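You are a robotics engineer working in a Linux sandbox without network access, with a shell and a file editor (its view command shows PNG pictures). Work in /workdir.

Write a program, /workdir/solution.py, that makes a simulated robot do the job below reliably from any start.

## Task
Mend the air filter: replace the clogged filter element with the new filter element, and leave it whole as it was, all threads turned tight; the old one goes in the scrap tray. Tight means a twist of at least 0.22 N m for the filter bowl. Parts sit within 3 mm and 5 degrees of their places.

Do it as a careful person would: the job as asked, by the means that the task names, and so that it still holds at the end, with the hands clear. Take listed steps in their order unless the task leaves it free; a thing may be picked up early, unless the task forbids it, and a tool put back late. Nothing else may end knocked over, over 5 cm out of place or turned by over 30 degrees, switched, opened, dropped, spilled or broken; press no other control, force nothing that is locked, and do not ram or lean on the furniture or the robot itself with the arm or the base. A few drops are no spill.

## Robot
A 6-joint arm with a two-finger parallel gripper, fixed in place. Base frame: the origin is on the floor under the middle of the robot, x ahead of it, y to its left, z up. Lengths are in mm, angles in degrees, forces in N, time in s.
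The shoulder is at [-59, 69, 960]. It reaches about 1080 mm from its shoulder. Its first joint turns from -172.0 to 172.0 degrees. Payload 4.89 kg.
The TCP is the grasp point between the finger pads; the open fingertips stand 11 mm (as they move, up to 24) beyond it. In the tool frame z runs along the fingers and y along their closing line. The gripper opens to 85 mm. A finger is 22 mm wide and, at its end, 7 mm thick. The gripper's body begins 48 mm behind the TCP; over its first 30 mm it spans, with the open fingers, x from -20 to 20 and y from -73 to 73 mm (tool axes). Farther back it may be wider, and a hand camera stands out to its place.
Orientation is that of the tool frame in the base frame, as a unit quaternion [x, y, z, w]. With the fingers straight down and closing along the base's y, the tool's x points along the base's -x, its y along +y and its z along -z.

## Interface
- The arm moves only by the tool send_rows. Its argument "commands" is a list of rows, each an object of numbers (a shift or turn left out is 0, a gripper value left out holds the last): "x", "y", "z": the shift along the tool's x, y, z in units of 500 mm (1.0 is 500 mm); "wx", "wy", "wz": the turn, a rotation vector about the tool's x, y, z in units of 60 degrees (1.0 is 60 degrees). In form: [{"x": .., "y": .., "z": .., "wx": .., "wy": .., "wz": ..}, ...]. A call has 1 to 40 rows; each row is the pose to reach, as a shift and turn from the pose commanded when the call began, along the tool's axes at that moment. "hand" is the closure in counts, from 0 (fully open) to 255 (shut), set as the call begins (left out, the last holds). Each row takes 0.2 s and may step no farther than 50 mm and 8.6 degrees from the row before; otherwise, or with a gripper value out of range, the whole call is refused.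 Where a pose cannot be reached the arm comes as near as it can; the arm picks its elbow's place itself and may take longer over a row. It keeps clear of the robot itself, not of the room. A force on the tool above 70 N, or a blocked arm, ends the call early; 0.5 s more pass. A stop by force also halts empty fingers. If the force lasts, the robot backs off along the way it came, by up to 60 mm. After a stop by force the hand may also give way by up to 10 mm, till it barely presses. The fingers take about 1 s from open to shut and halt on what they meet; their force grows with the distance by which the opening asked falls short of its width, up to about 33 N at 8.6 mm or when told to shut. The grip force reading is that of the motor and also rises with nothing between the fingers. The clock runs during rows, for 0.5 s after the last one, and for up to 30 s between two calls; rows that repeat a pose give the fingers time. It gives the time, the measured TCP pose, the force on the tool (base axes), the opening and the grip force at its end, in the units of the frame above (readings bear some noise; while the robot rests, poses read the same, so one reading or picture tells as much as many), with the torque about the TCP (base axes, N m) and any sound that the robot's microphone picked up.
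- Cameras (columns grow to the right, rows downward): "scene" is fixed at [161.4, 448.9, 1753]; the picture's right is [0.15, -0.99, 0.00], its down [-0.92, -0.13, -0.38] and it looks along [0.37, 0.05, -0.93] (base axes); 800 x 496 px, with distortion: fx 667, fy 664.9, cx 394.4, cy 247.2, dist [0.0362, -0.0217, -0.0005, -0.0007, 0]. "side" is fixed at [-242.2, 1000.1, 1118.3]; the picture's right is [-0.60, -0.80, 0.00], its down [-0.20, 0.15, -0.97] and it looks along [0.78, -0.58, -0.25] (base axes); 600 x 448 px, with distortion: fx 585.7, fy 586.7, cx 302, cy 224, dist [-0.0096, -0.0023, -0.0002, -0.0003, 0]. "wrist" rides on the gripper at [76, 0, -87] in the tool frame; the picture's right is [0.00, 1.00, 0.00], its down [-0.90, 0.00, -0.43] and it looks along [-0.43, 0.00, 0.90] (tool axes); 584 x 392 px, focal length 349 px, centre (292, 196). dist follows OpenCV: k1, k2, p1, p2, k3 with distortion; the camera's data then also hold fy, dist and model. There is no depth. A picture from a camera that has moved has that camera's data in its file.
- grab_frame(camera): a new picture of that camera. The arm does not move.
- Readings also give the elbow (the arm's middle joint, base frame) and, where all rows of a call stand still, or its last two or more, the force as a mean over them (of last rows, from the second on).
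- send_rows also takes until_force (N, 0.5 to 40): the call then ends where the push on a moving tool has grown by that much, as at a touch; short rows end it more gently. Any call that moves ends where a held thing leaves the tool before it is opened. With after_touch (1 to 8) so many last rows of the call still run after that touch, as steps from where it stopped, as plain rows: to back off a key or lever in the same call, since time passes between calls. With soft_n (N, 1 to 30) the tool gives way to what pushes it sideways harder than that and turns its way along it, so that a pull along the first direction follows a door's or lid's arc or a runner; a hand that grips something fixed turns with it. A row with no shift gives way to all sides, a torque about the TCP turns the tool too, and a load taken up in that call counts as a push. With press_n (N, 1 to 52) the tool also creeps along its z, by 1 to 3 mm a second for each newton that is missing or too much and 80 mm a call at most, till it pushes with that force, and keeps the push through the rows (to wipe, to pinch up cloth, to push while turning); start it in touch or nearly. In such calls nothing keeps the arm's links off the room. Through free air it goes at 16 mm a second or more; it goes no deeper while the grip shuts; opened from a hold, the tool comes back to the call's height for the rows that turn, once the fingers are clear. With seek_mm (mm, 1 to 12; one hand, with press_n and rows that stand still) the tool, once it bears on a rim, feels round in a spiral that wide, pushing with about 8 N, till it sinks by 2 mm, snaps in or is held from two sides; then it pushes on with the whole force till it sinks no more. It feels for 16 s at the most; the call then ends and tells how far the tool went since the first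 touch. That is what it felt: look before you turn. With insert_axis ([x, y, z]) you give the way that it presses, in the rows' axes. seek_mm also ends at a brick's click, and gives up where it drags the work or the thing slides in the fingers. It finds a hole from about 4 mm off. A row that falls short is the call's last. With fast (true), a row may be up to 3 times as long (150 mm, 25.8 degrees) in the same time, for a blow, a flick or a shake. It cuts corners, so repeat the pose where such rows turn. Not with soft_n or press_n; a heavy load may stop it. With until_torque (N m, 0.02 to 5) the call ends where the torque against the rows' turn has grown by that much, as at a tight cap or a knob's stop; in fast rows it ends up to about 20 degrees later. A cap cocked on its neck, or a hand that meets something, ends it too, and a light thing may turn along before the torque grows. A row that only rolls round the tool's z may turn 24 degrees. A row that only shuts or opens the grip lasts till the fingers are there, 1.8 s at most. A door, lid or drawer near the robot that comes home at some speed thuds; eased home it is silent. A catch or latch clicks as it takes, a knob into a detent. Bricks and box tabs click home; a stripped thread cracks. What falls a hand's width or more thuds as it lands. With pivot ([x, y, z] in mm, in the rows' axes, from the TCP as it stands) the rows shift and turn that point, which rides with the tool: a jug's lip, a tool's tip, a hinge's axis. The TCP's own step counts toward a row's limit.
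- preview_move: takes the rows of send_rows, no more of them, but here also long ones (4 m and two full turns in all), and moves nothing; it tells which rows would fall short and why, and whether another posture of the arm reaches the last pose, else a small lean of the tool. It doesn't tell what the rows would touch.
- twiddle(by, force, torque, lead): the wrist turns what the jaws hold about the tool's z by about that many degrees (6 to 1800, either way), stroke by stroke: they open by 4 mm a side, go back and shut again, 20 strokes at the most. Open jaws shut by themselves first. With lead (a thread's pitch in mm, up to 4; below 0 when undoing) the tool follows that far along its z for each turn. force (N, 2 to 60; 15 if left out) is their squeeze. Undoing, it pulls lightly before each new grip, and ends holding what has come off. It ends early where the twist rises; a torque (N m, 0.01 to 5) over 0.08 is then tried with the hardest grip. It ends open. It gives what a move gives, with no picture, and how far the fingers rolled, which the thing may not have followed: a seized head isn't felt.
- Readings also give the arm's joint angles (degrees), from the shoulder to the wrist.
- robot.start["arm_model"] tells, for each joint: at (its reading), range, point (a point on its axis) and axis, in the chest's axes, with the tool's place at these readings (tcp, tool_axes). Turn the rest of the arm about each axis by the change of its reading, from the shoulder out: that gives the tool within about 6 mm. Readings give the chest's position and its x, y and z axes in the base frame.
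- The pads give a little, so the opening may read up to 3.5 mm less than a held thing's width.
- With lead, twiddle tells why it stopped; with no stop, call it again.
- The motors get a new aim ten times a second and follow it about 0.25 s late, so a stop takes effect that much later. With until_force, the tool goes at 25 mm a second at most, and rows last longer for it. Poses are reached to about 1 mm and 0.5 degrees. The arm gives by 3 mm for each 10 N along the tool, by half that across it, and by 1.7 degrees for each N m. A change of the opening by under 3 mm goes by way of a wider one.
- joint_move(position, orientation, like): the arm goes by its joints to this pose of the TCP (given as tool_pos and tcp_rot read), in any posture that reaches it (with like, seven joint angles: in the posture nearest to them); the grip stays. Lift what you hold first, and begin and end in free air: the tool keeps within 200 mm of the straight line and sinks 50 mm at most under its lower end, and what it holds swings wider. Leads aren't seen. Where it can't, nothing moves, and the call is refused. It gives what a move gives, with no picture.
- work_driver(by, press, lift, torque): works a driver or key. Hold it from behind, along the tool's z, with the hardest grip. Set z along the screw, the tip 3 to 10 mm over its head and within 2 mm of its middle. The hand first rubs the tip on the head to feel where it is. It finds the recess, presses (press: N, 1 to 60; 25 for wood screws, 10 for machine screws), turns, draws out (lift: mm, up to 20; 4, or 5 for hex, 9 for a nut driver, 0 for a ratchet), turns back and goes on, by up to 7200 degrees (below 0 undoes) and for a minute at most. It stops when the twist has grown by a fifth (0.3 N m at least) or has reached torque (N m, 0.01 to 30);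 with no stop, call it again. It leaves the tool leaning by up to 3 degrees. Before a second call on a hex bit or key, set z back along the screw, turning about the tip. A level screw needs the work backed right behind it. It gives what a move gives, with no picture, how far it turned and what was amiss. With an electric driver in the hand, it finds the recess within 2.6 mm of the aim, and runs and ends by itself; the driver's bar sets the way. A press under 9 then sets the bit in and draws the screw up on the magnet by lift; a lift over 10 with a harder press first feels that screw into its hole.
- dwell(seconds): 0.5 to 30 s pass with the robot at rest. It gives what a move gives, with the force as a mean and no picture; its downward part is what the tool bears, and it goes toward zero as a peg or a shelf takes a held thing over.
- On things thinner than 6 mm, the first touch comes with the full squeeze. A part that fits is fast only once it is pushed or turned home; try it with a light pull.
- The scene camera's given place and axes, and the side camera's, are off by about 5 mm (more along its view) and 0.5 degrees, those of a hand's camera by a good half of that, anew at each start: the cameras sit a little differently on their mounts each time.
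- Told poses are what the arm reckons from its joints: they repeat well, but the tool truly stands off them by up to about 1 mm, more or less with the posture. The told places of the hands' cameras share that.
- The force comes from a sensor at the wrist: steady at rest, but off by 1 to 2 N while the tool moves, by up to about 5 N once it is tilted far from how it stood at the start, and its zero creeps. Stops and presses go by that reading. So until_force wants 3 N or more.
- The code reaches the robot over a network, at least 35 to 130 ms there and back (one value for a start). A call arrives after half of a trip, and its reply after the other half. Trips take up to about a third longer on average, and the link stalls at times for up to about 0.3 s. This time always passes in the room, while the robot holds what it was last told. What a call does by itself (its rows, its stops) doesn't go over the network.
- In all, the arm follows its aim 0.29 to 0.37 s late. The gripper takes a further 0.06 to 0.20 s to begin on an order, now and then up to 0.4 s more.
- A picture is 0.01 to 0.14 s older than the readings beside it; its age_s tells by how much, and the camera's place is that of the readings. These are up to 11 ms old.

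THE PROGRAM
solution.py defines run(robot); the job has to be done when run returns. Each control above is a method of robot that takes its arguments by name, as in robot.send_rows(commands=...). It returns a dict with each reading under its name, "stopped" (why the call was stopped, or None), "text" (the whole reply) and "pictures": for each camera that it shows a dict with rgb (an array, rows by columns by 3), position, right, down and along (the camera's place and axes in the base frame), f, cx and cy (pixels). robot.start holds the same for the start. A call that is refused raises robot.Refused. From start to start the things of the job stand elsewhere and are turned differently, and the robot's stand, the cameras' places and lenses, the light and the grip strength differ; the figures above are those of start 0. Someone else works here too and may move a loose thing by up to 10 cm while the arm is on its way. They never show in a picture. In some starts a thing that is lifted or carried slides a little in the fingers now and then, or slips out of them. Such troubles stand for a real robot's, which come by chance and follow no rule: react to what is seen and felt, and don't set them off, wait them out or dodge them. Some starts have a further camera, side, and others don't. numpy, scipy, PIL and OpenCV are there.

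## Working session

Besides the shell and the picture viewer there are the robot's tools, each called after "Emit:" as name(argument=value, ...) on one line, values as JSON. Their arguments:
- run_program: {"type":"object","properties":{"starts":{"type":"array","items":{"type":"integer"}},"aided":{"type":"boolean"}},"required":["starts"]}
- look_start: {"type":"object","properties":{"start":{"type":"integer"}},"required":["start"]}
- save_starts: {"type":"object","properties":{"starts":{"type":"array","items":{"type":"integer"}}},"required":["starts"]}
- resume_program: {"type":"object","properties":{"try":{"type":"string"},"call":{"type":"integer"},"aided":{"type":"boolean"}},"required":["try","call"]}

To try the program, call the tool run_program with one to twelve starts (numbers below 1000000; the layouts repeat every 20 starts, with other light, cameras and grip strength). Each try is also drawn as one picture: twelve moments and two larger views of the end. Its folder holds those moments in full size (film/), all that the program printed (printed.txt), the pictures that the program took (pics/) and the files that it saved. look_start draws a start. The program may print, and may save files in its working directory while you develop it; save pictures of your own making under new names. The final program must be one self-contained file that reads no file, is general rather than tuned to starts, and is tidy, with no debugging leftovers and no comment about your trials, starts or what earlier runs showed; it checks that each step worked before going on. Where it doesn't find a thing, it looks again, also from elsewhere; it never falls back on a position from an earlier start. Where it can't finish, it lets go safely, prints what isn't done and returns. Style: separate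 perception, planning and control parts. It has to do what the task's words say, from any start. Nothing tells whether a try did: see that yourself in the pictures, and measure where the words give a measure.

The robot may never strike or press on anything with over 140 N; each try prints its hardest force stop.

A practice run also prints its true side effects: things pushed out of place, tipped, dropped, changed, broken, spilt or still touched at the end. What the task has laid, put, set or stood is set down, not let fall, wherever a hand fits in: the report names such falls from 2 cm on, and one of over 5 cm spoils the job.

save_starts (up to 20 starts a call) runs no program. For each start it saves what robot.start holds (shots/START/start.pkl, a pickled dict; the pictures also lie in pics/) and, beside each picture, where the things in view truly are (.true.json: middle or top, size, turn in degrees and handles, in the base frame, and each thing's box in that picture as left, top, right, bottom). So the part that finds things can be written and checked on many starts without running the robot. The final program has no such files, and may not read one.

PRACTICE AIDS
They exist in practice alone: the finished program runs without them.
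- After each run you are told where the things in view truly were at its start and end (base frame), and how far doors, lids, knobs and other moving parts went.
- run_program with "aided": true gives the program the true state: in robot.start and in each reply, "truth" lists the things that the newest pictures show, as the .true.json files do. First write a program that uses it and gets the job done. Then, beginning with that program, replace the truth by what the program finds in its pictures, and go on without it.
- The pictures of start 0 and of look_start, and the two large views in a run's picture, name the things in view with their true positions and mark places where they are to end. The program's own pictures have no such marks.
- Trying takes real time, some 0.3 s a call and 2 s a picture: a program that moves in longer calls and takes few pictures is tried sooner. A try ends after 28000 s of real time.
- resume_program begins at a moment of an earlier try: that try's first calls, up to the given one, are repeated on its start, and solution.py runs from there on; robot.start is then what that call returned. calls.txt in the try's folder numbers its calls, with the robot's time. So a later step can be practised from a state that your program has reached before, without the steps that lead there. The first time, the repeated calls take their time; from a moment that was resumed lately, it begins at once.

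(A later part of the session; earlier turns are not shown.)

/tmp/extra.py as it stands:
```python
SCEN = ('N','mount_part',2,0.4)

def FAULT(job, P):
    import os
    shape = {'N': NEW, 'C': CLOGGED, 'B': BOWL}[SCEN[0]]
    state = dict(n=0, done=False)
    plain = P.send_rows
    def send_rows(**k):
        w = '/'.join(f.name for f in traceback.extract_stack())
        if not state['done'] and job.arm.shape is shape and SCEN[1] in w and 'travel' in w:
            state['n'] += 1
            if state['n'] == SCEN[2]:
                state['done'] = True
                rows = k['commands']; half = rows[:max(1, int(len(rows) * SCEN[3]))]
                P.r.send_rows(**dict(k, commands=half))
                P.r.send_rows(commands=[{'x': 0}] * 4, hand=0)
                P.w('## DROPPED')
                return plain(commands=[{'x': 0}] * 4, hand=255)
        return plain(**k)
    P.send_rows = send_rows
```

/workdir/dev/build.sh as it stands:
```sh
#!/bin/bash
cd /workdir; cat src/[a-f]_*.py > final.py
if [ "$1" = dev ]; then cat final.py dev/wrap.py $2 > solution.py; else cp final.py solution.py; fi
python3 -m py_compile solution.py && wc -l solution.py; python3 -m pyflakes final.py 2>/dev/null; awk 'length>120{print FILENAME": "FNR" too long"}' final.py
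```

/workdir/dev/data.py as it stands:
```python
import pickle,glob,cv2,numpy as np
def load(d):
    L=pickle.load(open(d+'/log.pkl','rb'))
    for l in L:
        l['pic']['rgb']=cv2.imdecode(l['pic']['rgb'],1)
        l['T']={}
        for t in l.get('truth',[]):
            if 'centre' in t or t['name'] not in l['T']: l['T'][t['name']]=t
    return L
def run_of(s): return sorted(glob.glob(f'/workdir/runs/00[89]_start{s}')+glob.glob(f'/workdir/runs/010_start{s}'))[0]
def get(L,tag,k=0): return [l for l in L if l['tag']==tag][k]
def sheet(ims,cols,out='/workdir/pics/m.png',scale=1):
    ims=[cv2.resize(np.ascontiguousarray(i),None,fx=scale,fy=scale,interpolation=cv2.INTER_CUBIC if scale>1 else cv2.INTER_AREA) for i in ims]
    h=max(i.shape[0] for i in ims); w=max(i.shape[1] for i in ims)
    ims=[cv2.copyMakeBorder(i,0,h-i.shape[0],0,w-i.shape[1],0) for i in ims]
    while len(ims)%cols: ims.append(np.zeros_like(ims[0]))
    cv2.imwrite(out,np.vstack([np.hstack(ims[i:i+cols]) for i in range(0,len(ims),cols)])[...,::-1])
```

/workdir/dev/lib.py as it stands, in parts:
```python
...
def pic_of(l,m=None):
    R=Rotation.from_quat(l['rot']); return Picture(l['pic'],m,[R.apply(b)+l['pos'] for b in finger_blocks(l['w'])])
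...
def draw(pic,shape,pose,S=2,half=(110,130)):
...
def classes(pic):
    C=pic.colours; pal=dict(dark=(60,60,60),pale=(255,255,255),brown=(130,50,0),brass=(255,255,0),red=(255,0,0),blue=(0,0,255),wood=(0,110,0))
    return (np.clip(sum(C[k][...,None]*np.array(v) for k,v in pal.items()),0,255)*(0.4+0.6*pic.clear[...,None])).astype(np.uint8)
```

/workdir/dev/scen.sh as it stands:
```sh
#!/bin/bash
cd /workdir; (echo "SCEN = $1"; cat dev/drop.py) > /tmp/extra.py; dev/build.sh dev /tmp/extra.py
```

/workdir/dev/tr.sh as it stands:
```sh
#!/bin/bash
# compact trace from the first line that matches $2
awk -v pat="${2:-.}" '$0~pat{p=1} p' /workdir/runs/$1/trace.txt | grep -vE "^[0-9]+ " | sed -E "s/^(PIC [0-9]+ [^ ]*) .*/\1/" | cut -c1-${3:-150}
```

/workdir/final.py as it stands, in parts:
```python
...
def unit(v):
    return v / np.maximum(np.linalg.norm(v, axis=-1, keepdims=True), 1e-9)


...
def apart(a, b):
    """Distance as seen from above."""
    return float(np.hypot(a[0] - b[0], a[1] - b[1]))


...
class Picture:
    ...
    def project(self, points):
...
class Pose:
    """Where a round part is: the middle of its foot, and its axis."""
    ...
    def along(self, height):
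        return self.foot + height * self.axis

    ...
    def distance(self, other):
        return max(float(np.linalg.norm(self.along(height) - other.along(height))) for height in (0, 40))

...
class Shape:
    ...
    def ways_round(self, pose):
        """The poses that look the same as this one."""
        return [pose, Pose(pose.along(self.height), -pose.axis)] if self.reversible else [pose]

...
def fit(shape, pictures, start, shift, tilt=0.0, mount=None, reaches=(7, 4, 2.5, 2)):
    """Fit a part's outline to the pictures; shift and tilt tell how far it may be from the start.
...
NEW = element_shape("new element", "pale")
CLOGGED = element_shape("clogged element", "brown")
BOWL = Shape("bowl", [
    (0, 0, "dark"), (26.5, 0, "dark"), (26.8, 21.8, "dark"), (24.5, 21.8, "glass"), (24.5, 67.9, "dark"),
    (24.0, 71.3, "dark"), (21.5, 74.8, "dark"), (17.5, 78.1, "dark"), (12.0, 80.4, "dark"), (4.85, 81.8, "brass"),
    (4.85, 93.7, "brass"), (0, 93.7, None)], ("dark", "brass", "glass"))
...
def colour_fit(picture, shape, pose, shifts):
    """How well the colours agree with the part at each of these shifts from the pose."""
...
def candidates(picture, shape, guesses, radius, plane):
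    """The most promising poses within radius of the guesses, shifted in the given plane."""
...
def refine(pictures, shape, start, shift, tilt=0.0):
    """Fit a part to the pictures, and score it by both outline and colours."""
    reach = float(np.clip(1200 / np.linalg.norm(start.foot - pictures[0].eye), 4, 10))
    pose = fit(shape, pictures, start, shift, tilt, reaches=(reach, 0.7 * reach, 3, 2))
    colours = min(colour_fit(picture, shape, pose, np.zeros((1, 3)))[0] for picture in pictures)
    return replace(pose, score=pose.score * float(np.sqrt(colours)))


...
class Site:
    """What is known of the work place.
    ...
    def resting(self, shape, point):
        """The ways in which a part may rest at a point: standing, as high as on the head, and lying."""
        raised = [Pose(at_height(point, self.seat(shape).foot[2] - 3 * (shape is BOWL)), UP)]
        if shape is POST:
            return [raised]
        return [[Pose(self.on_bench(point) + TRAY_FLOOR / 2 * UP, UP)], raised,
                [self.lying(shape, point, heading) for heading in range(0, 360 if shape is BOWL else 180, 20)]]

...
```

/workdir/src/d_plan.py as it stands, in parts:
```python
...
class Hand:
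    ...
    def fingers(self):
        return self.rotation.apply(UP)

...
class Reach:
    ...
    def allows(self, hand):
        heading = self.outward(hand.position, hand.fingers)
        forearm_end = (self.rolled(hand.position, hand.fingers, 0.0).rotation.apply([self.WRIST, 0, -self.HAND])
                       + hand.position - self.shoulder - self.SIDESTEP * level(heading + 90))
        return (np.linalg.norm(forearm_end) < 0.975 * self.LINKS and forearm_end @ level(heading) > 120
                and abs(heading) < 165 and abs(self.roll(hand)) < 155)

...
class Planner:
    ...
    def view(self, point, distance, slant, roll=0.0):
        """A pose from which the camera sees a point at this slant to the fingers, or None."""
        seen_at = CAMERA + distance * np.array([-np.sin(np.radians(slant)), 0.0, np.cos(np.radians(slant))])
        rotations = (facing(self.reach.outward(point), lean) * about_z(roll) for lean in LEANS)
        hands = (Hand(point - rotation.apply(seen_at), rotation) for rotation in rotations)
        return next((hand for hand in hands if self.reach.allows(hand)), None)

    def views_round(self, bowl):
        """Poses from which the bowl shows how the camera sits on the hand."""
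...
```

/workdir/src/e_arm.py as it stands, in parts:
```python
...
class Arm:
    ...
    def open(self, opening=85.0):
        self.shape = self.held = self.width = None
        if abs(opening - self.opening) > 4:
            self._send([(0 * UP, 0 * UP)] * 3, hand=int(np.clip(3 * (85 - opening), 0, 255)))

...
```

Emit:
run_program(starts=[31,32,33,34], aided=true)

```text
start 31: the program ran to its end; ended at 426 s after 230 calls; force stops 0; side effects: none; picture: runs/013_start31/film.png
truly, at the start (base frame, mm): new filter element middle [506.0, 687.0, 764.0], turned 78.0 degrees; filter bowl middle [390.0, 505.0, 847.0], turned -90.0 degrees; clogged filter element middle [390.0, 505.0, 830.0], turned -90.0 degrees; scrap tray top [315.0, 670.0, 744.0], turned -90.0 degrees
truly, at the end (base frame, mm): new filter element middle [389.0, 505.0, 830.0], turned 75.0 degrees; filter bowl middle [390.0, 505.0, 847.0], turned -179.0 degrees; clogged filter element middle [315.0, 670.0, 764.0], turned -76.0 degrees; scrap tray top [315.0, 670.0, 744.0], turned -90.0 degrees; scrap tray middle [315.0, 670.0, 750.0], turned -90.0 degrees; filter stand middle [390.0, 505.0, 792.0], turned -90.0 degrees; spares tray middle [482.0, 657.0, 750.0], turned -90.0 degrees; folded blue t-shirt middle [413.0, 931.0, 769.0], turned -89.0 degrees; folded blue t-shirt middle [430.0, 936.0, 749.0], turned -91.0 degrees
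Setback: the new element has slipped out of the fingers.
The bowl is tight at 0.38 N m.
The air filter is mended.

start 32: the program ran to its end; ended at 583 s after 288 calls; force stops 0; side effects: none; picture: runs/013_start32/film.png
truly, at the start (base frame, mm): new filter element middle [490.0, 632.0, 764.0], turned 73.0 degrees; filter bowl middle [440.0, 455.0, 847.0], turned -90.0 degrees; clogged filter element middle [440.0, 455.0, 830.0], turned -90.0 degrees; scrap tray top [390.0, 599.0, 744.0], turned -90.0 degrees; scrap tray middle [390.0, 599.0, 750.0], turned -90.0 degrees; filter stand middle [440.0, 455.0, 792.0], turned -90.0 degrees
truly, at the end (base frame, mm): new filter element middle [440.0, 455.0, 830.0], turned -64.0 degrees; filter bowl middle [440.0, 455.0, 847.0], turned -173.0 degrees; clogged filter element middle [389.0, 599.0, 764.0], turned -77.0 degrees; scrap tray top [390.0, 599.0, 744.0], turned -90.0 degrees; scrap tray middle [390.0, 599.0, 750.0], turned -90.0 degrees; filter stand middle [440.0, 455.0, 792.0], turned -90.0 degrees; spares tray middle [513.0, 611.0, 750.0], turned -87.0 degrees; folded blue t-shirt middle [464.0, 881.0, 769.0], turned -89.0 degrees; leaflet middle [703.0, 448.0, 873.0], turned -98.0 degrees; folded blue t-shirt middle [481.0, 886.0, 749.0], turned -91.0 degrees
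Setback: the new element has slipped out of the fingers.
The bowl is tight at 0.36 N m.
The air filter is mended.

start 33: the program ran to its end; ended at 436 s after 229 calls; force stops 0; side effects: none; picture: runs/013_start33/film.png
truly, at the start (base frame, mm): new filter element middle [492.0, 662.0, 764.0], turned -138.0 degrees; filter bowl middle [440.0, 555.0, 847.0], turned -90.0 degrees; clogged filter element middle [440.0, 555.0, 830.0], turned -90.0 degrees; scrap tray top [365.0, 720.0, 744.0], turned -90.0 degrees
truly, at the end (base frame, mm): new filter element middle [440.0, 555.0, 830.0], turned -113.0 degrees; filter bowl middle [440.0, 555.0, 847.0], turned 179.0 degrees; clogged filter element middle [366.0, 718.0, 764.0], turned -78.0 degrees; scrap tray top [365.0, 720.0, 744.0], turned -90.0 degrees; scrap tray middle [365.0, 720.0, 750.0], turned -90.0 degrees; spares tray middle [485.0, 703.0, 750.0], turned -93.0 degrees; filter stand middle [440.0, 555.0, 792.0], turned -90.0 degrees; folded blue t-shirt middle [464.0, 981.0, 769.0], turned -89.0 degrees; folded blue t-shirt middle [481.0, 986.0, 749.0], turned -91.0 degrees
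Setback: the new element has slipped out of the fingers.
The bowl is tight at 0.36 N m.
The air filter is mended.

start 34: the program ran to its end; ended at 437 s after 229 calls; force stops 0; side effects: none; picture: runs/013_start34/film.png
truly, at the start (base frame, mm): new filter element middle [733.0, -499.0, 764.0], turned -97.0 degrees; filter bowl middle [605.0, -440.0, 847.0], turned 180.0 degrees; clogged filter element middle [605.0, -440.0, 830.0], turned 180.0 degrees; scrap tray top [770.0, -365.0, 744.0], turned 180.0 degrees; filter stand middle [605.0, -440.0, 792.0], turned 180.0 degrees; scrap tray middle [770.0, -365.0, 750.0], turned 180.0 degrees
truly, at the end (base frame, mm): new filter element middle [605.0, -440.0, 830.0], turned -153.0 degrees; filter bowl middle [605.0, -440.0, 847.0], turned 91.0 degrees; clogged filter element middle [771.0, -366.0, 764.0], turned -170.0 degrees; scrap tray top [770.0, -365.0, 744.0], turned 180.0 degrees; scrap tray middle [770.0, -365.0, 750.0], turned 180.0 degrees; filter stand middle [605.0, -440.0, 792.0], turned 180.0 degrees; spares tray middle [775.0, -521.0, 750.0], turned -178.0 degrees; folded blue t-shirt middle [1031.0, -464.0, 769.0], turned -179.0 degrees; folded blue t-shirt middle [1036.0, -481.0, 749.0], turned 179.0 degrees
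Setback: the new element has slipped out of the fingers.
The bowl is tight at 0.36 N m.
The air filter is mended.
```

```bash
cd /workdir && for s in 32; do dev/tr.sh 013_start$s DROPPED 170 | awk '/put the bowl back/{exit} 1'; done; for s in 31 33 34; do dev/tr.sh 013_start$s DROPPED 170 | head -6; done
```

```text
## DROPPED
## Setback: the new element has slipped out of the fingers.
## Next: pick up what has fallen.
PIC 26 pick_up_fallen/fetch/locate/look_at/look
    find_parts new element: None 0.6s
PIC 27 pick_up_fallen/fetch/locate/search/overviews/look_at/look
    find_parts new element: None 1.5s
    find_parts new element: None 1.5s
    find_parts new element: None 6.8s
PIC 28 pick_up_fallen/fetch/locate/search/overviews/look_at/look
    find_parts new element: None 1.5s
    find_parts new element: None 1.4s
    find_parts new element: None 6.5s
PIC 29 pick_up_fallen/fetch/locate/search/overviews/look_at/look
    find_parts new element: foot [906.7 418.2 739.8] tilt 0.0 score 0.50 err [ 381.7 -160.8    0.8] 1.5s
PIC 30 pick_up_fallen/fetch/locate/search/look_at/look
    find_parts new element: None 1.5s
    find_parts new element: foot [968.7 417.9 759.1] tilt 99.9 score 0.44 err [ 424.  -159.9   -3.3] 6.6s
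PIC 31 pick_up_fallen/fetch/locate/search/look_at/look
PIC 32 pick_up_fallen/fetch/locate/search/overviews/look_at/look
    find_parts new element: None 1.5s
    find_parts new element: foot [807.9 321.3 808.9] tilt 0.0 score 0.43 err [ 282.9 -257.7   69.9] 1.5s
PIC 33 pick_up_fallen/fetch/locate/search/look_at/look
    find_parts new element: foot [705.3 429.5 756.4] tilt 92.5 score 0.42 err [ 200.2 -149.3   -3.5] 6.6s
PIC 34 pick_up_fallen/fetch/locate/search/look_at/look
PIC 35 pick_up_fallen/fetch/locate/search/overviews/look_at/look
    find_parts new element: None 1.0s
    find_parts new element: None 1.0s
    find_parts new element: foot [541.7 569.4 760.6] tilt 91.2 score 0.63 err [-1.  -0.4  1.2] 7.1s
    find_parts new element: foot [507.8 587.8 756.3] tilt 87.6 score 0.58 err [ 0.7 -0.1 -1.8] 7.1s
PIC 36 pick_up_fallen/fetch/locate/search/look_at/look
PIC 37 pick_up_fallen/fetch/locate_free_spot/overviews/look_at/look
PIC 38 pick_up_fallen/fetch/locate_free_spot/overviews/look_at/look
PIC 39 pick_up_fallen/fetch/locate/look_at/look
    find_parts new element: foot [543.  570.1 760.8] tilt 89.8 score 0.70 err [0.1 0.1 1.9] 0.8s
PIC 40 pick_up_fallen/fetch/take/enclose/look
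    find_parts new element: foot [543.1 569.1 761.2] tilt 90.3 score 0.67 err [ 0.3 -0.9  2.1] 0.6s
PIC 41 pick_up_fallen/fetch/take/enclose/look
    find_parts new element: foot [543.3 569.  760. ] tilt 89.9 score 0.63 err [ 0.5 -1.   1. ] 0.1s
PIC 42 pick_up_fallen/fetch/put_aside/set_down/check_hold/look
    find_held new element: foot [347.4 315.2 789.5] tilt 89.5 score 0.82 err [-0.1 -0.8  0.7] 0.6s
PIC 43 pick_up_fallen/fetch/put_aside/set_down/check_hold/look
    find_held new element: foot [347.6 314.2 755. ] tilt 89.1 score 0.82 err [ 0.  -0.8  0.3] 0.6s
PIC 44 pick_up_fallen/fetch/take/enclose/look
    find_parts new element: foot [345.1 313.7 755.3] tilt 89.6 score 0.61 err [-0.4  0.7  0.4] 0.7s
PIC 45 pick_up_fallen/fetch/take/enclose/look
    find_parts new element: foot [345.7 312.8 754.3] tilt 90.6 score 0.45 err [ 0.2 -0.2 -0.9] 0.2s
## Next: fit the new element.
PIC 46 mount_part/locate/look_at/look
    find_parts post: foot [439.8 455.3 799.8] tilt 0.0 score 0.92 err  0.5s
PIC 47 mount_part/set_down/check_hold/look
    find_held new element: foot [440.8 455.8 857.4] tilt 0.3 score 0.71 err [-0.1 -0.2 -0.6] 0.5s
PIC 48 mount_part/set_down/check_hold/look
    find_held new element: foot [440.5 455.  809.8] tilt 0.6 score 0.70 err [ 0.3  0.1 -0.2] 0.5s
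PIC 49 mount_part/locate/look_at/look
    find_parts new element: foot [441.1 455.6 808. ] tilt 0.6 score 0.59 err [ 0.9  0.7 -2. ] 0.7s
## DROPPED
## Setback: the new element has slipped out of the fingers.
## Next: pick up what has fallen.
PIC 26 pick_up_fallen/fetch/locate/look_at/look
    find_parts new element: foot [472.6 631.8 744.5] tilt 0.0 score 0.70 err [0.6 0.8 0.5] 0.6s
PIC 27 pick_up_fallen/fetch/take/enclose/look
## DROPPED
## Setback: the new element has slipped out of the fingers.
## Next: pick up what has fallen.
PIC 26 pick_up_fallen/fetch/locate/look_at/look
    find_parts new element: foot [516.7 585.4 739.3] tilt 0.0 score 0.69 err [-0.3  0.4 -0.7] 0.6s
PIC 27 pick_up_fallen/fetch/take/enclose/look
## DROPPED
## Setback: the new element has slipped out of the fingers.
## Next: pick up what has fallen.
PIC 26 pick_up_fallen/fetch/locate/look_at/look
    find_parts new element: foot [ 694.9 -483.5  738.3] tilt 0.0 score 0.66 err [-0.1  0.5 -1.7] 0.6s
PIC 27 pick_up_fallen/fetch/take/enclose/look
```

View /workdir/runs/013_start32/film.png

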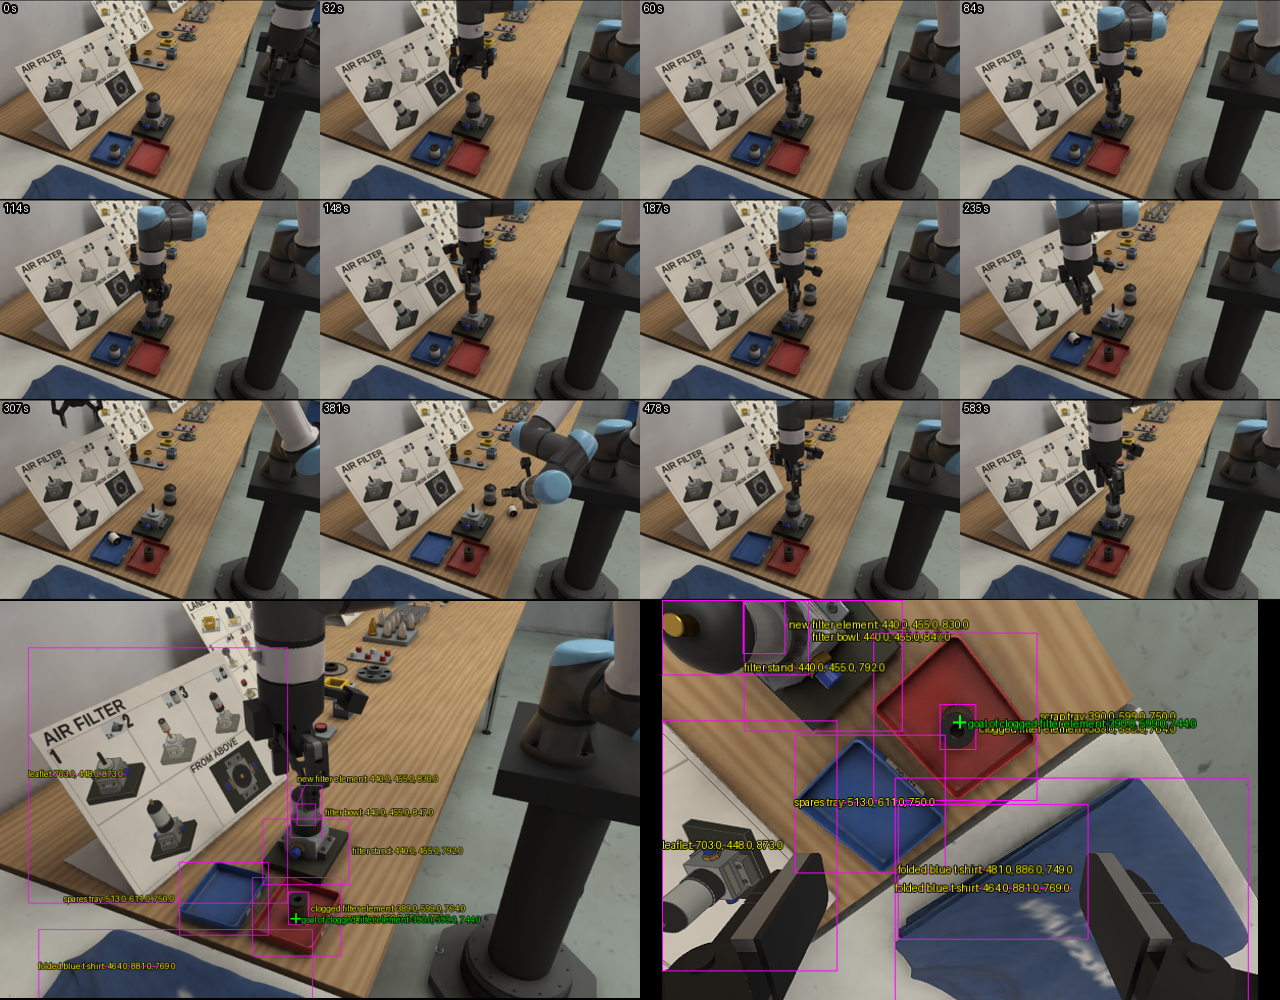

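```bash
cd /workdir && awk '/DROPPED/{p=1} /PIC 37/{exit} p' runs/013_start32/trace.txt | grep -E "^[0-9]+ |^PIC" | sed -E 's/pick_up_fallen\/fetch\///; s/ j6.*//; s/, .filb.*//' | cut -c1-150; cat > /tmp/v.py <<'EOF'
exec(open('/workdir/dev/lib.py').read())
L=load('/workdir/runs/013_start32')
sheet([L[i]['pic']['rgb'] for i in (26,27,28,29,32,35)],3,scale=0.85)
EOF
python3 /tmp/v.py
```

```text
238 mount_part/locate/look_at/travel/move/send_rows n=4 p=[478.1, 577.0, 922.1]
240 recover/open/send_rows n=3 p=[478.1, 577.0, 922.1]
247 locate/look_at/travel/feel/send_rows n=5 p=[476.4, 575.7, 888.6]
PIC 26 locate/look_at/look {'newt': ([525.0, 579.0, 759.0], 90)
250 _up_fallen/fetch/locate/search/overviews/look_at/travel/move/send_rows n=7 p=[454.7, 553.5, 1089.7]
PIC 27 locate/search/overviews/look_at/look {'newt': ([525.0, 579.0, 759.0], 90)
261 _up_fallen/fetch/locate/search/overviews/look_at/travel/move/send_rows n=5 p=[370.8, 442.9, 1089.0]
PIC 28 locate/search/overviews/look_at/look {'newt': ([525.0, 579.0, 759.0], 90)
273 _up_fallen/fetch/locate/search/overviews/look_at/travel/move/send_rows n=9 p=[615.6, 392.8, 1089.6]
PIC 29 locate/search/overviews/look_at/look {'newt': ([525.0, 579.0, 759.0], 90)
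278 locate/search/look_at/travel/move/send_rows n=12 p=[795.3, 413.8, 1073.8]
PIC 30 locate/search/look_at/look {'newt': ([525.0, 579.0, 759.0], 90)
287 locate/search/look_at/travel/move/send_rows n=3 p=[857.6, 415.4, 1072.2]
PIC 31 locate/search/look_at/look {'newt': ([525.0, 579.0, 759.0], 90)
291 _up_fallen/fetch/locate/search/overviews/look_at/travel/move/send_rows n=12 p=[498.4, 317.0, 1089.7]
292 _up_fallen/fetch/locate/search/overviews/look_at/travel/move/send_rows n=2 p=[500.1, 313.9, 1089.7]
PIC 32 locate/search/overviews/look_at/look {'newt': ([525.0, 579.0, 759.0], 90)
298 locate/search/look_at/travel/move/send_rows n=12 p=[789.2, 347.9, 1089.5]
PIC 33 locate/search/look_at/look {'newt': ([525.0, 579.0, 759.0], 90)
307 locate/search/look_at/travel/move/send_rows n=6 p=[683.2, 453.9, 1089.5]
PIC 34 locate/search/look_at/look {'newt': ([525.0, 579.0, 759.0], 90)
311 _up_fallen/fetch/locate/search/overviews/look_at/travel/move/send_rows n=17 p=[249.3, 654.6, 1089.5]
312 _up_fallen/fetch/locate/search/overviews/look_at/travel/move/send_rows n=2 p=[248.5, 654.1, 1089.7]
PIC 35 locate/search/overviews/look_at/look {'newt': ([525.0, 579.0, 759.0], 90)
325 locate/search/look_at/travel/move/send_rows n=14 p=[514.0, 585.7, 1087.3]
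326 locate/search/look_at/travel/move/send_rows n=2 p=[513.5, 586.8, 1089.5]
PIC 36 locate/search/look_at/look {'newt': ([525.0, 579.0, 759.0], 90)
329 _fallen/fetch/locate_free_spot/overviews/look_at/travel/move/send_rows n=11 p=[413.5, 436.0, 1089.1]
```

View /workdir/pics/m.png

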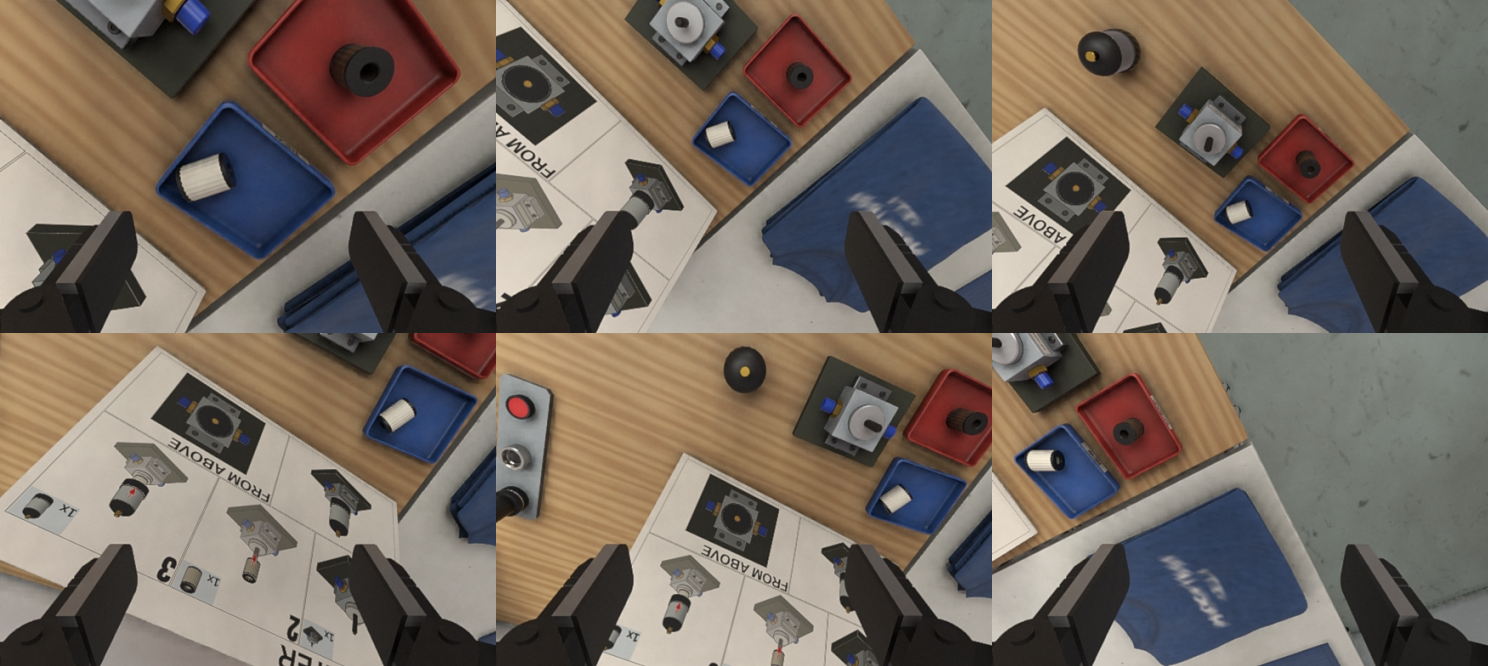

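```bash
cd /workdir && cat > /tmp/v.py <<'EOF'
exec(open('/workdir/dev/lib.py').read())
np.set_printoptions(precision=1,suppress=True)
L=load('/workdir/runs/013_start32')
print(L[27]['T']['new filter element'])
c=np.array([525,579,759.]); ax=unit(c-[543,570.1,759]); T=Pose(c-20*ax,ax)
site=Site(L[27]['head']); ims=[]
for i in (26,27,28,29,32,35):
    pic=pic_of(L[i],L[i]['mount'])
    p=refine([pic],NEW,T,(3,3,2),12); e=fit(NEW,[pic],T,(3,3,2),12)
    G=site.resting(NEW,np.array([478,577,740.]))[2]
    C=candidates(pic,NEW,G,340,np.eye(3)[:2])
    near=[(k,round(q.score,2),round(min(q.distance(w) for w in NEW.ways_round(T)),1)) for k,q in enumerate(C) if apart(q.along(20),c)<15]
    print(i,'score %.2f edge %.2f col %.2f'%(p.score,e.score,colour_fit(pic,NEW,T,np.zeros((1,3)))[0]),len(C),'last %.2f'%C[-1].score,near[:4])
    ims.append(draw(pic,NEW,p,S=4,half=(45,45)))
    u=np.round(pic.project(c)).astype(int); cl=cv2.copyMakeBorder(classes(pic),45,45,45,45,0)[u[1]:u[1]+90,u[0]:u[0]+90]; ims.append(cv2.resize(cl,None,fx=4,fy=4,interpolation=0))
sheet(ims,4)
EOF
python3 /tmp/v.py
```

```text
{'name': 'new filter element', 'centre': [525.0, 579.0, 759.0], 'size': [30.0, 30.0, 40.0], 'yaw': 64.0, 'tilt': 90, 'foot_top_z': [744.0, 774.0]}
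26 score 0.51 edge 0.68 col 0.54 138 last 0.46 [(44, 0.64, 8.9), (54, 0.61, 9.8), (99, 0.52, 18.8), (131, 0.46, 13.0)]
27 score 0.61 edge 0.74 col 0.61 138 last 0.72 []
28 score 0.51 edge 0.71 col 0.38 138 last 0.72 []
29 score 0.63 edge 0.89 col 0.58 138 last 0.68 []
32 score 0.72 edge 0.85 col 0.27 138 last 0.72 []
35 score 0.64 edge 0.82 col 0.58 138 last 0.52 [(79, 0.63, 9.8), (102, 0.58, 7.8), (115, 0.56, 14.9), (130, 0.54, 14.1)]
```

View /workdir/pics/m.png

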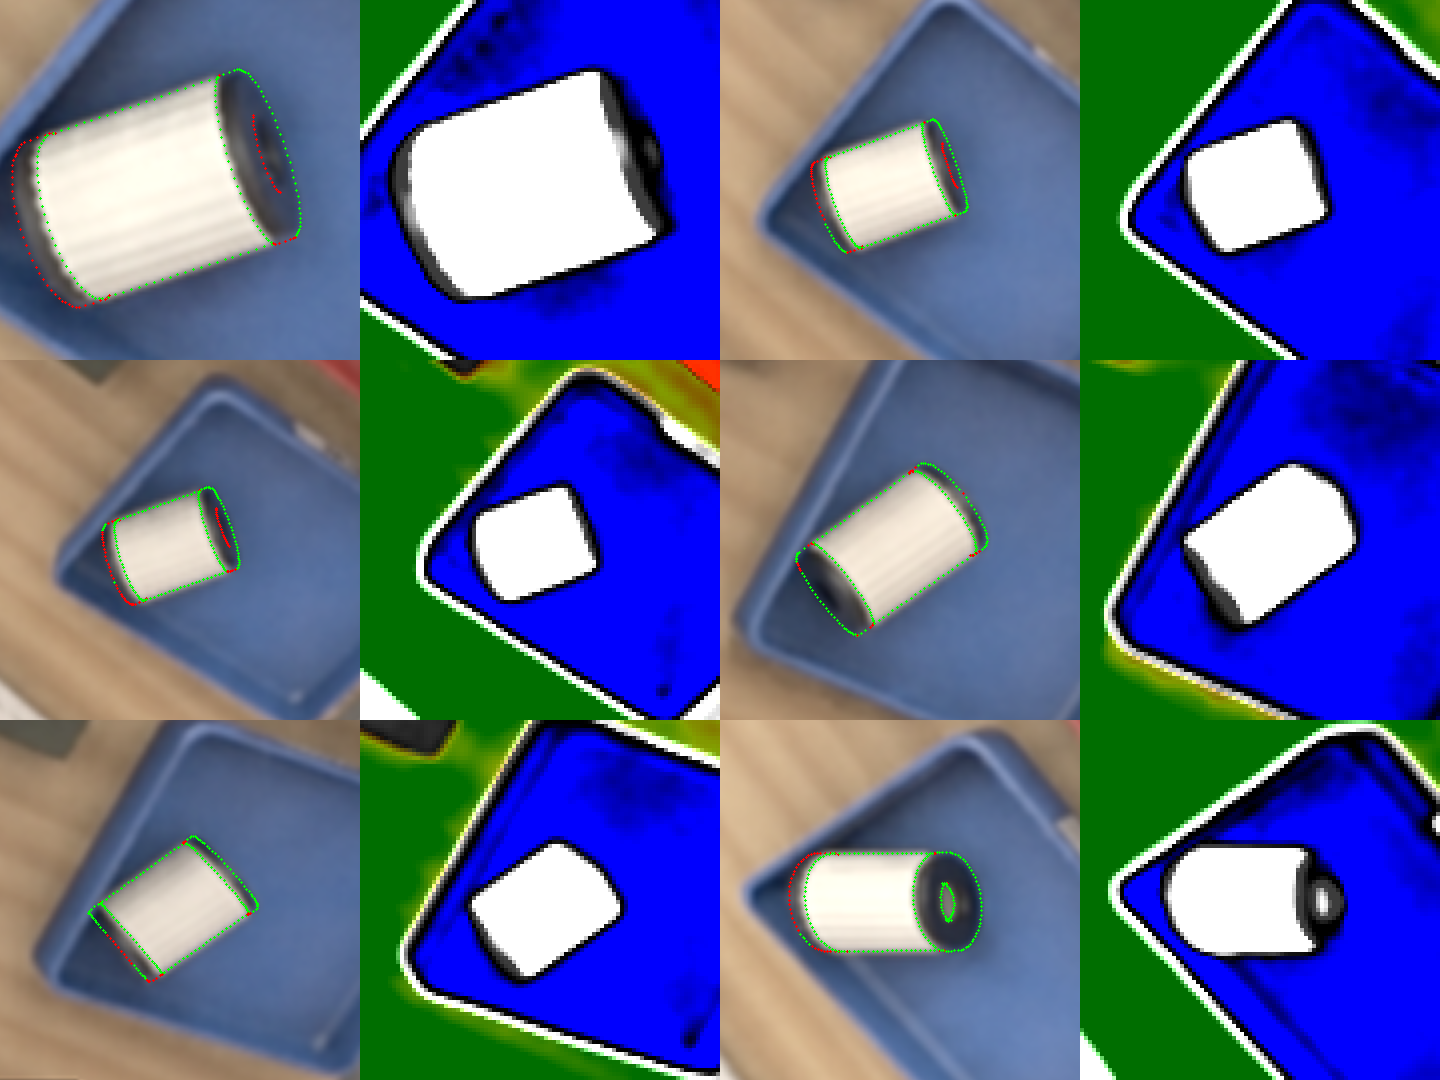

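```bash
cd /workdir && python3 - <<'EOF'
def sub(f,a,b):
    s=open(f).read(); assert s.count(a)==1,(f,a,s.count(a)); open(f,'w').write(s.replace(a,b))
sub('src/d_plan.py','''        return next((hand for hand in hands if self.reach.allows(hand)), None)

    def views_round''','''        farthest = apart(self.site.head, self.reach.shoulder) + 200
        return next((hand for hand in hands
                     if self.reach.allows(hand) and apart(hand.position, self.reach.shoulder) < farthest), None)

    def views_round''')
sub('src/d_plan.py','''"""A pose from which the camera sees a point at this slant to the fingers, or None."""''','''"""A pose, not far behind the filter, from which the camera sees a point at this slant to the fingers."""''')
EOF
cat > dev/drop.py <<'EOF'

def FAULT(job, P):
    scen = SCEN[int(P.start['pictures']['wrist']['rgb'].sum()) % len(SCEN)]
    shape = {'N': NEW, 'C': CLOGGED, 'B': BOWL}[scen[0]]
    state = dict(n=0, done=False)
    plain = P.send_rows
    def send_rows(**k):
        w = '/'.join(f.name for f in traceback.extract_stack())
        if not state['done'] and job.arm.shape is shape and scen[1] in w and 'travel' in w:
            state['n'] += 1
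            if state['n'] == scen[2]:
                state['done'] = True
                rows = k['commands']; n = max(1, int(len(rows) * scen[3]))
                P.r.send_rows(commands=rows[:n])
                last = rows[n - 1]
                P.r.send_rows(commands=[{a: last[a] / n * (i + 1) * 0.3 for a in 'xy'} for i in range(4)], hand=0)
                P.w('## DROPPED', scen); __import__('builtins').print('dropped', scen)
                return plain(commands=[{'x': 0}] * 4, hand=255)
        return plain(**k)
    P.send_rows = send_rows
EOF
dev/scen.sh "[('C','scrap_old',2,0.4),('B','take_off_bowl',2,0.6),('C','scrap_old',2,0.15),('B','mount_part',2,0.3)]"
```

```text
1415 solution.py
```

Emit:
run_program(starts=[35,36,37,38,39,40], aided=true)

```text
start 35: the program ran to its end; ended at 1583 s after 490 calls; force stops 0; side effects: filter bowl on the floor; picture: runs/014_start35/film.png
truly, at the start (base frame, mm): new filter element middle [621.0, 615.0, 764.0], turned -52.0 degrees; filter bowl middle [540.0, 455.0, 847.0], turned -90.0 degrees; clogged filter element middle [540.0, 455.0, 830.0], turned -90.0 degrees; scrap tray top [465.0, 620.0, 744.0], turned -90.0 degrees
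truly, at the end (base frame, mm): new filter element middle [540.0, 455.0, 830.0], turned -41.0 degrees; filter bowl middle [105.0, 382.0, 26.0], turned 138.0 degrees; clogged filter element middle [465.0, 620.0, 764.0], turned -76.0 degrees; scrap tray top [465.0, 620.0, 744.0], turned -90.0 degrees
dropped ('B', 'mount_part', 2, 0.3)
Setback: the bowl has slipped out of the fingers.
Setback: the bowl is nowhere to be seen.
Setback: the bowl is nowhere to be seen.
Setback: the bowl is nowhere to be seen.
Setback: the bowl is nowhere to be seen.
Setback: the bowl is nowhere to be seen.
Setback: the bowl is nowhere to be seen.
Setback: the bowl is nowhere to be seen.
Setback: the bowl is nowhere to be seen.
Setback: the bowl is nowhere to be seen.
Setback: the bowl is nowhere to be seen.
Setback: the bowl is nowhere to be seen.
Setback: the bowl is nowhere to be seen.
Setback: the bowl is nowhere to be seen.
Not done: pick up what has fallen; put the bowl back on; screw the bowl tight; check the scrap tray.

start 36: the program ran to its end; ended at 1243 s after 650 calls; force stops 0; side effects: none; picture: runs/014_start36/film.png
truly, at the start (base frame, mm): new filter element middle [684.0, -531.0, 764.0], turned -179.0 degrees; filter bowl middle [605.0, -440.0, 847.0], turned 180.0 degrees; clogged filter element middle [605.0, -440.0, 830.0], turned 180.0 degrees; scrap tray top [770.0, -365.0, 744.0], turned 180.0 degrees; filter stand middle [605.0, -440.0, 792.0], turned 180.0 degrees; red filter middle [180.0, -596.0, 753.0], turned 180.0 degrees
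truly, at the end (base frame, mm): new filter element middle [605.0, -440.0, 830.0], turned -150.0 degrees; filter bowl middle [450.0, -375.0, 765.0], turned 124.0 degrees; clogged filter element middle [770.0, -365.0, 764.0], turned -168.0 degrees; scrap tray top [770.0, -365.0, 744.0], turned -180.0 degrees; filter stand middle [605.0, -440.0, 792.0], turned -180.0 degrees; red filter middle [180.0, -596.0, 753.0], turned 180.0 degrees; spares tray middle [671.0, -563.0, 750.0], turned -179.0 degrees; extension tube middle [180.0, -670.0, 756.0], turned 180.0 degrees; leaflet middle [509.0, -773.0, 873.0], turned 167.0 degrees; optics holder middle [180.0, -670.0, 745.0], turned 180.0 degrees; scrap tray middle [770.0, -365.0, 750.0], turned -180.0 degrees; camera body middle [65.0, -580.0, 766.0], turned 180.0 degrees; camera lens middle [180.0, -744.0, 789.0], turned 180.0 degrees
dropped ('B', 'mount_part', 2, 0.3)
Setback: the bowl has slipped out of the fingers.
Setback: the fingers did not get round the bowl.
Setback: the fingers did not get round the bowl.
Setback: the fingers did not get round the bowl.
Setback: the fingers did not get round the bowl.
Setback: the fingers did not get round the bowl.
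Setback: the fingers did not get round the bowl.
Setback: the fingers did not get round the bowl.
Setback: the fingers did not get round the bowl.
Setback: the fingers did not get round the bowl.
Setback: the fingers did not get round the bowl.
Setback: the fingers did not get round the bowl.
Setback: the fingers did not get round the bowl.
Setback: the fingers did not get round the bowl.
Not done: pick up what has fallen; put the bowl back on; screw the bowl tight; check the scrap tray.

start 37: the program ran to its end; ended at 1066 s after 549 calls; force stops 0; side effects: filter bowl was dropped, not set down; picture: runs/014_start37/film.png
truly, at the start (base frame, mm): new filter element middle [534.0, 683.0, 764.0], turned -150.0 degrees; filter bowl middle [490.0, 505.0, 847.0], turned -90.0 degrees; clogged filter element middle [490.0, 505.0, 830.0], turned -90.0 degrees; scrap tray top [415.0, 670.0, 744.0], turned -90.0 degrees; red filter middle [646.0, 80.0, 753.0], turned -90.0 degrees; extension tube middle [720.0, 80.0, 756.0], turned -90.0 degrees; camera body middle [630.0, -35.0, 766.0], turned -90.0 degrees; optics holder middle [720.0, 80.0, 745.0], turned -90.0 degrees; camera lens middle [794.0, 80.0, 789.0], turned -90.0 degrees; leaflet middle [794.0, 412.0, 873.0], turned -105.0 degrees; filter stand middle [490.0, 505.0, 792.0], turned -90.0 degrees
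truly, at the end (base frame, mm): new filter element middle [534.0, 683.0, 764.0], turned -150.0 degrees; filter bowl middle [643.0, 505.0, 766.0], turned -153.0 degrees; clogged filter element middle [490.0, 505.0, 830.0], turned -90.0 degrees; scrap tray top [415.0, 670.0, 744.0], turned -90.0 degrees; leaflet middle [826.0, 398.0, 873.0], turned -99.0 degrees; filter stand middle [490.0, 505.0, 792.0], turned -90.0 degrees; spares tray middle [564.0, 658.0, 750.0], turned -79.0 degrees; scrap tray middle [415.0, 670.0, 750.0], turned -90.0 degrees; red filter middle [646.0, 80.0, 753.0], turned -90.0 degrees; extension tube middle [720.0, 80.0, 756.0], turned -90.0 degrees; camera lens middle [794.0, 80.0, 789.0], turned -90.0 degrees; optics holder middle [720.0, 80.0, 745.0], turned -90.0 degrees
dropped ('B', 'take_off_bowl', 2, 0.6)
Setback: the bowl has slipped out of the fingers.
Setback: the bowl has slipped out of the fingers.
Setback: the fingers did not get round the bowl.
Setback: the fingers did not get round the bowl.
Setback: the fingers did not get round the bowl.
Setback: the fingers did not get round the bowl.
Setback: the fingers did not get round the bowl.
Setback: the fingers did not get round the bowl.
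Setback: the fingers did not get round the bowl.
Setback: the fingers did not get round the bowl.
Setback: the fingers did not get round the bowl.
Setback: the bowl has slipped out of the fingers.
Setback: the fingers did not get round the bowl.
Setback: the fingers did not get round the bowl.
Not done: pick up what has fallen; put the clogged element in the scrap tray; fit the new element; put the bowl back on; screw the bowl tight; check the scrap tray.

start 38: the program ran to its end; ended at 451 s after 229 calls; force stops 0; side effects: none; picture: runs/014_start38/film.png
truly, at the start (base frame, mm): new filter element middle [449.0, 688.0, 764.0], turned 57.0 degrees; filter bowl middle [390.0, 555.0, 847.0], turned -90.0 degrees; clogged filter element middle [390.0, 555.0, 830.0], turned -90.0 degrees; scrap tray top [315.0, 720.0, 744.0], turned -90.0 degrees; filter stand middle [390.0, 555.0, 792.0], turned -90.0 degrees; leaflet middle [665.0, 440.0, 873.0], turned -90.0 degrees; red filter middle [546.0, 130.0, 753.0], turned -90.0 degrees
truly, at the end (base frame, mm): new filter element middle [390.0, 555.0, 830.0], turned 53.0 degrees; filter bowl middle [390.0, 555.0, 847.0], turned 157.0 degrees; clogged filter element middle [316.0, 720.0, 764.0], turned -76.0 degrees; scrap tray top [315.0, 720.0, 744.0], turned -90.0 degrees; scrap tray middle [315.0, 720.0, 750.0], turned -90.0 degrees; filter stand middle [390.0, 555.0, 792.0], turned -90.0 degrees; spares tray middle [480.0, 720.0, 750.0], turned -96.0 degrees; folded blue t-shirt middle [414.0, 981.0, 769.0], turned -89.0 degrees; folded blue t-shirt middle [431.0, 986.0, 749.0], turned -91.0 degrees
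dropped ('B', 'mount_part', 2, 0.3)
Setback: the bowl has slipped out of the fingers.
The bowl is tight at 0.37 N m.
The air filter is mended.

start 39: the program ran to its end; ended at 441 s after 234 calls; force stops 0; side effects: none; picture: runs/014_start39/film.png
truly, at the start (base frame, mm): new filter element middle [427.0, 689.0, 764.0], turned 3.0 degrees; filter bowl middle [390.0, 505.0, 847.0], turned -90.0 degrees; clogged filter element middle [390.0, 505.0, 830.0], turned -90.0 degrees; scrap tray top [315.0, 670.0, 744.0], turned -90.0 degrees; scrap tray middle [315.0, 670.0, 750.0], turned -90.0 degrees
truly, at the end (base frame, mm): new filter element middle [390.0, 505.0, 830.0], turned -3.0 degrees; filter bowl middle [390.0, 505.0, 847.0], turned -151.0 degrees; clogged filter element middle [316.0, 670.0, 764.0], turned -76.0 degrees; scrap tray top [315.0, 670.0, 744.0], turned -90.0 degrees; scrap tray middle [315.0, 670.0, 750.0], turned -90.0 degrees; spares tray middle [452.0, 660.0, 750.0], turned -87.0 degrees; filter stand middle [390.0, 505.0, 792.0], turned -90.0 degrees; folded blue t-shirt middle [414.0, 931.0, 769.0], turned -89.0 degrees; folded blue t-shirt middle [431.0, 936.0, 749.0], turned -91.0 degrees
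dropped ('B', 'take_off_bowl', 2, 0.6)
Setback: the bowl has slipped out of the fingers.
The bowl is tight at 0.37 N m.
The air filter is mended.

start 40: the program ran to its end; ended at 723 s after 384 calls; force stops 0; side effects: none; picture: runs/014_start40/film.png
truly, at the start (base frame, mm): new filter element middle [622.0, 714.0, 764.0], turned -21.0 degrees; filter bowl middle [540.0, 555.0, 847.0], turned -90.0 degrees; clogged filter element middle [540.0, 555.0, 830.0], turned -90.0 degrees; scrap tray top [465.0, 720.0, 744.0], turned -90.0 degrees
truly, at the end (base frame, mm): new filter element middle [540.0, 555.0, 830.0], turned -27.0 degrees; filter bowl middle [540.0, 555.0, 847.0], turned 177.0 degrees; clogged filter element middle [466.0, 722.0, 764.0], turned -84.0 degrees; scrap tray top [465.0, 720.0, 744.0], turned -90.0 degrees; scrap tray middle [465.0, 720.0, 750.0], turned -90.0 degrees; spares tray middle [592.0, 728.0, 750.0], turned -91.0 degrees; filter stand middle [540.0, 555.0, 792.0], turned -90.0 degrees; folded blue t-shirt middle [564.0, 981.0, 769.0], turned -89.0 degrees; folded blue t-shirt middle [581.0, 986.0, 749.0], turned -91.0 degrees
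dropped ('C', 'scrap_old', 2, 0.15)
Setback: the clogged element has slipped out of the fingers.
Setback: the fingers did not get round the clogged element.
Setback: the fingers did not get round the clogged element.
Setback: the fingers did not get round the clogged element.
The bowl is tight at 0.39 N m.
The air filter is mended.
```

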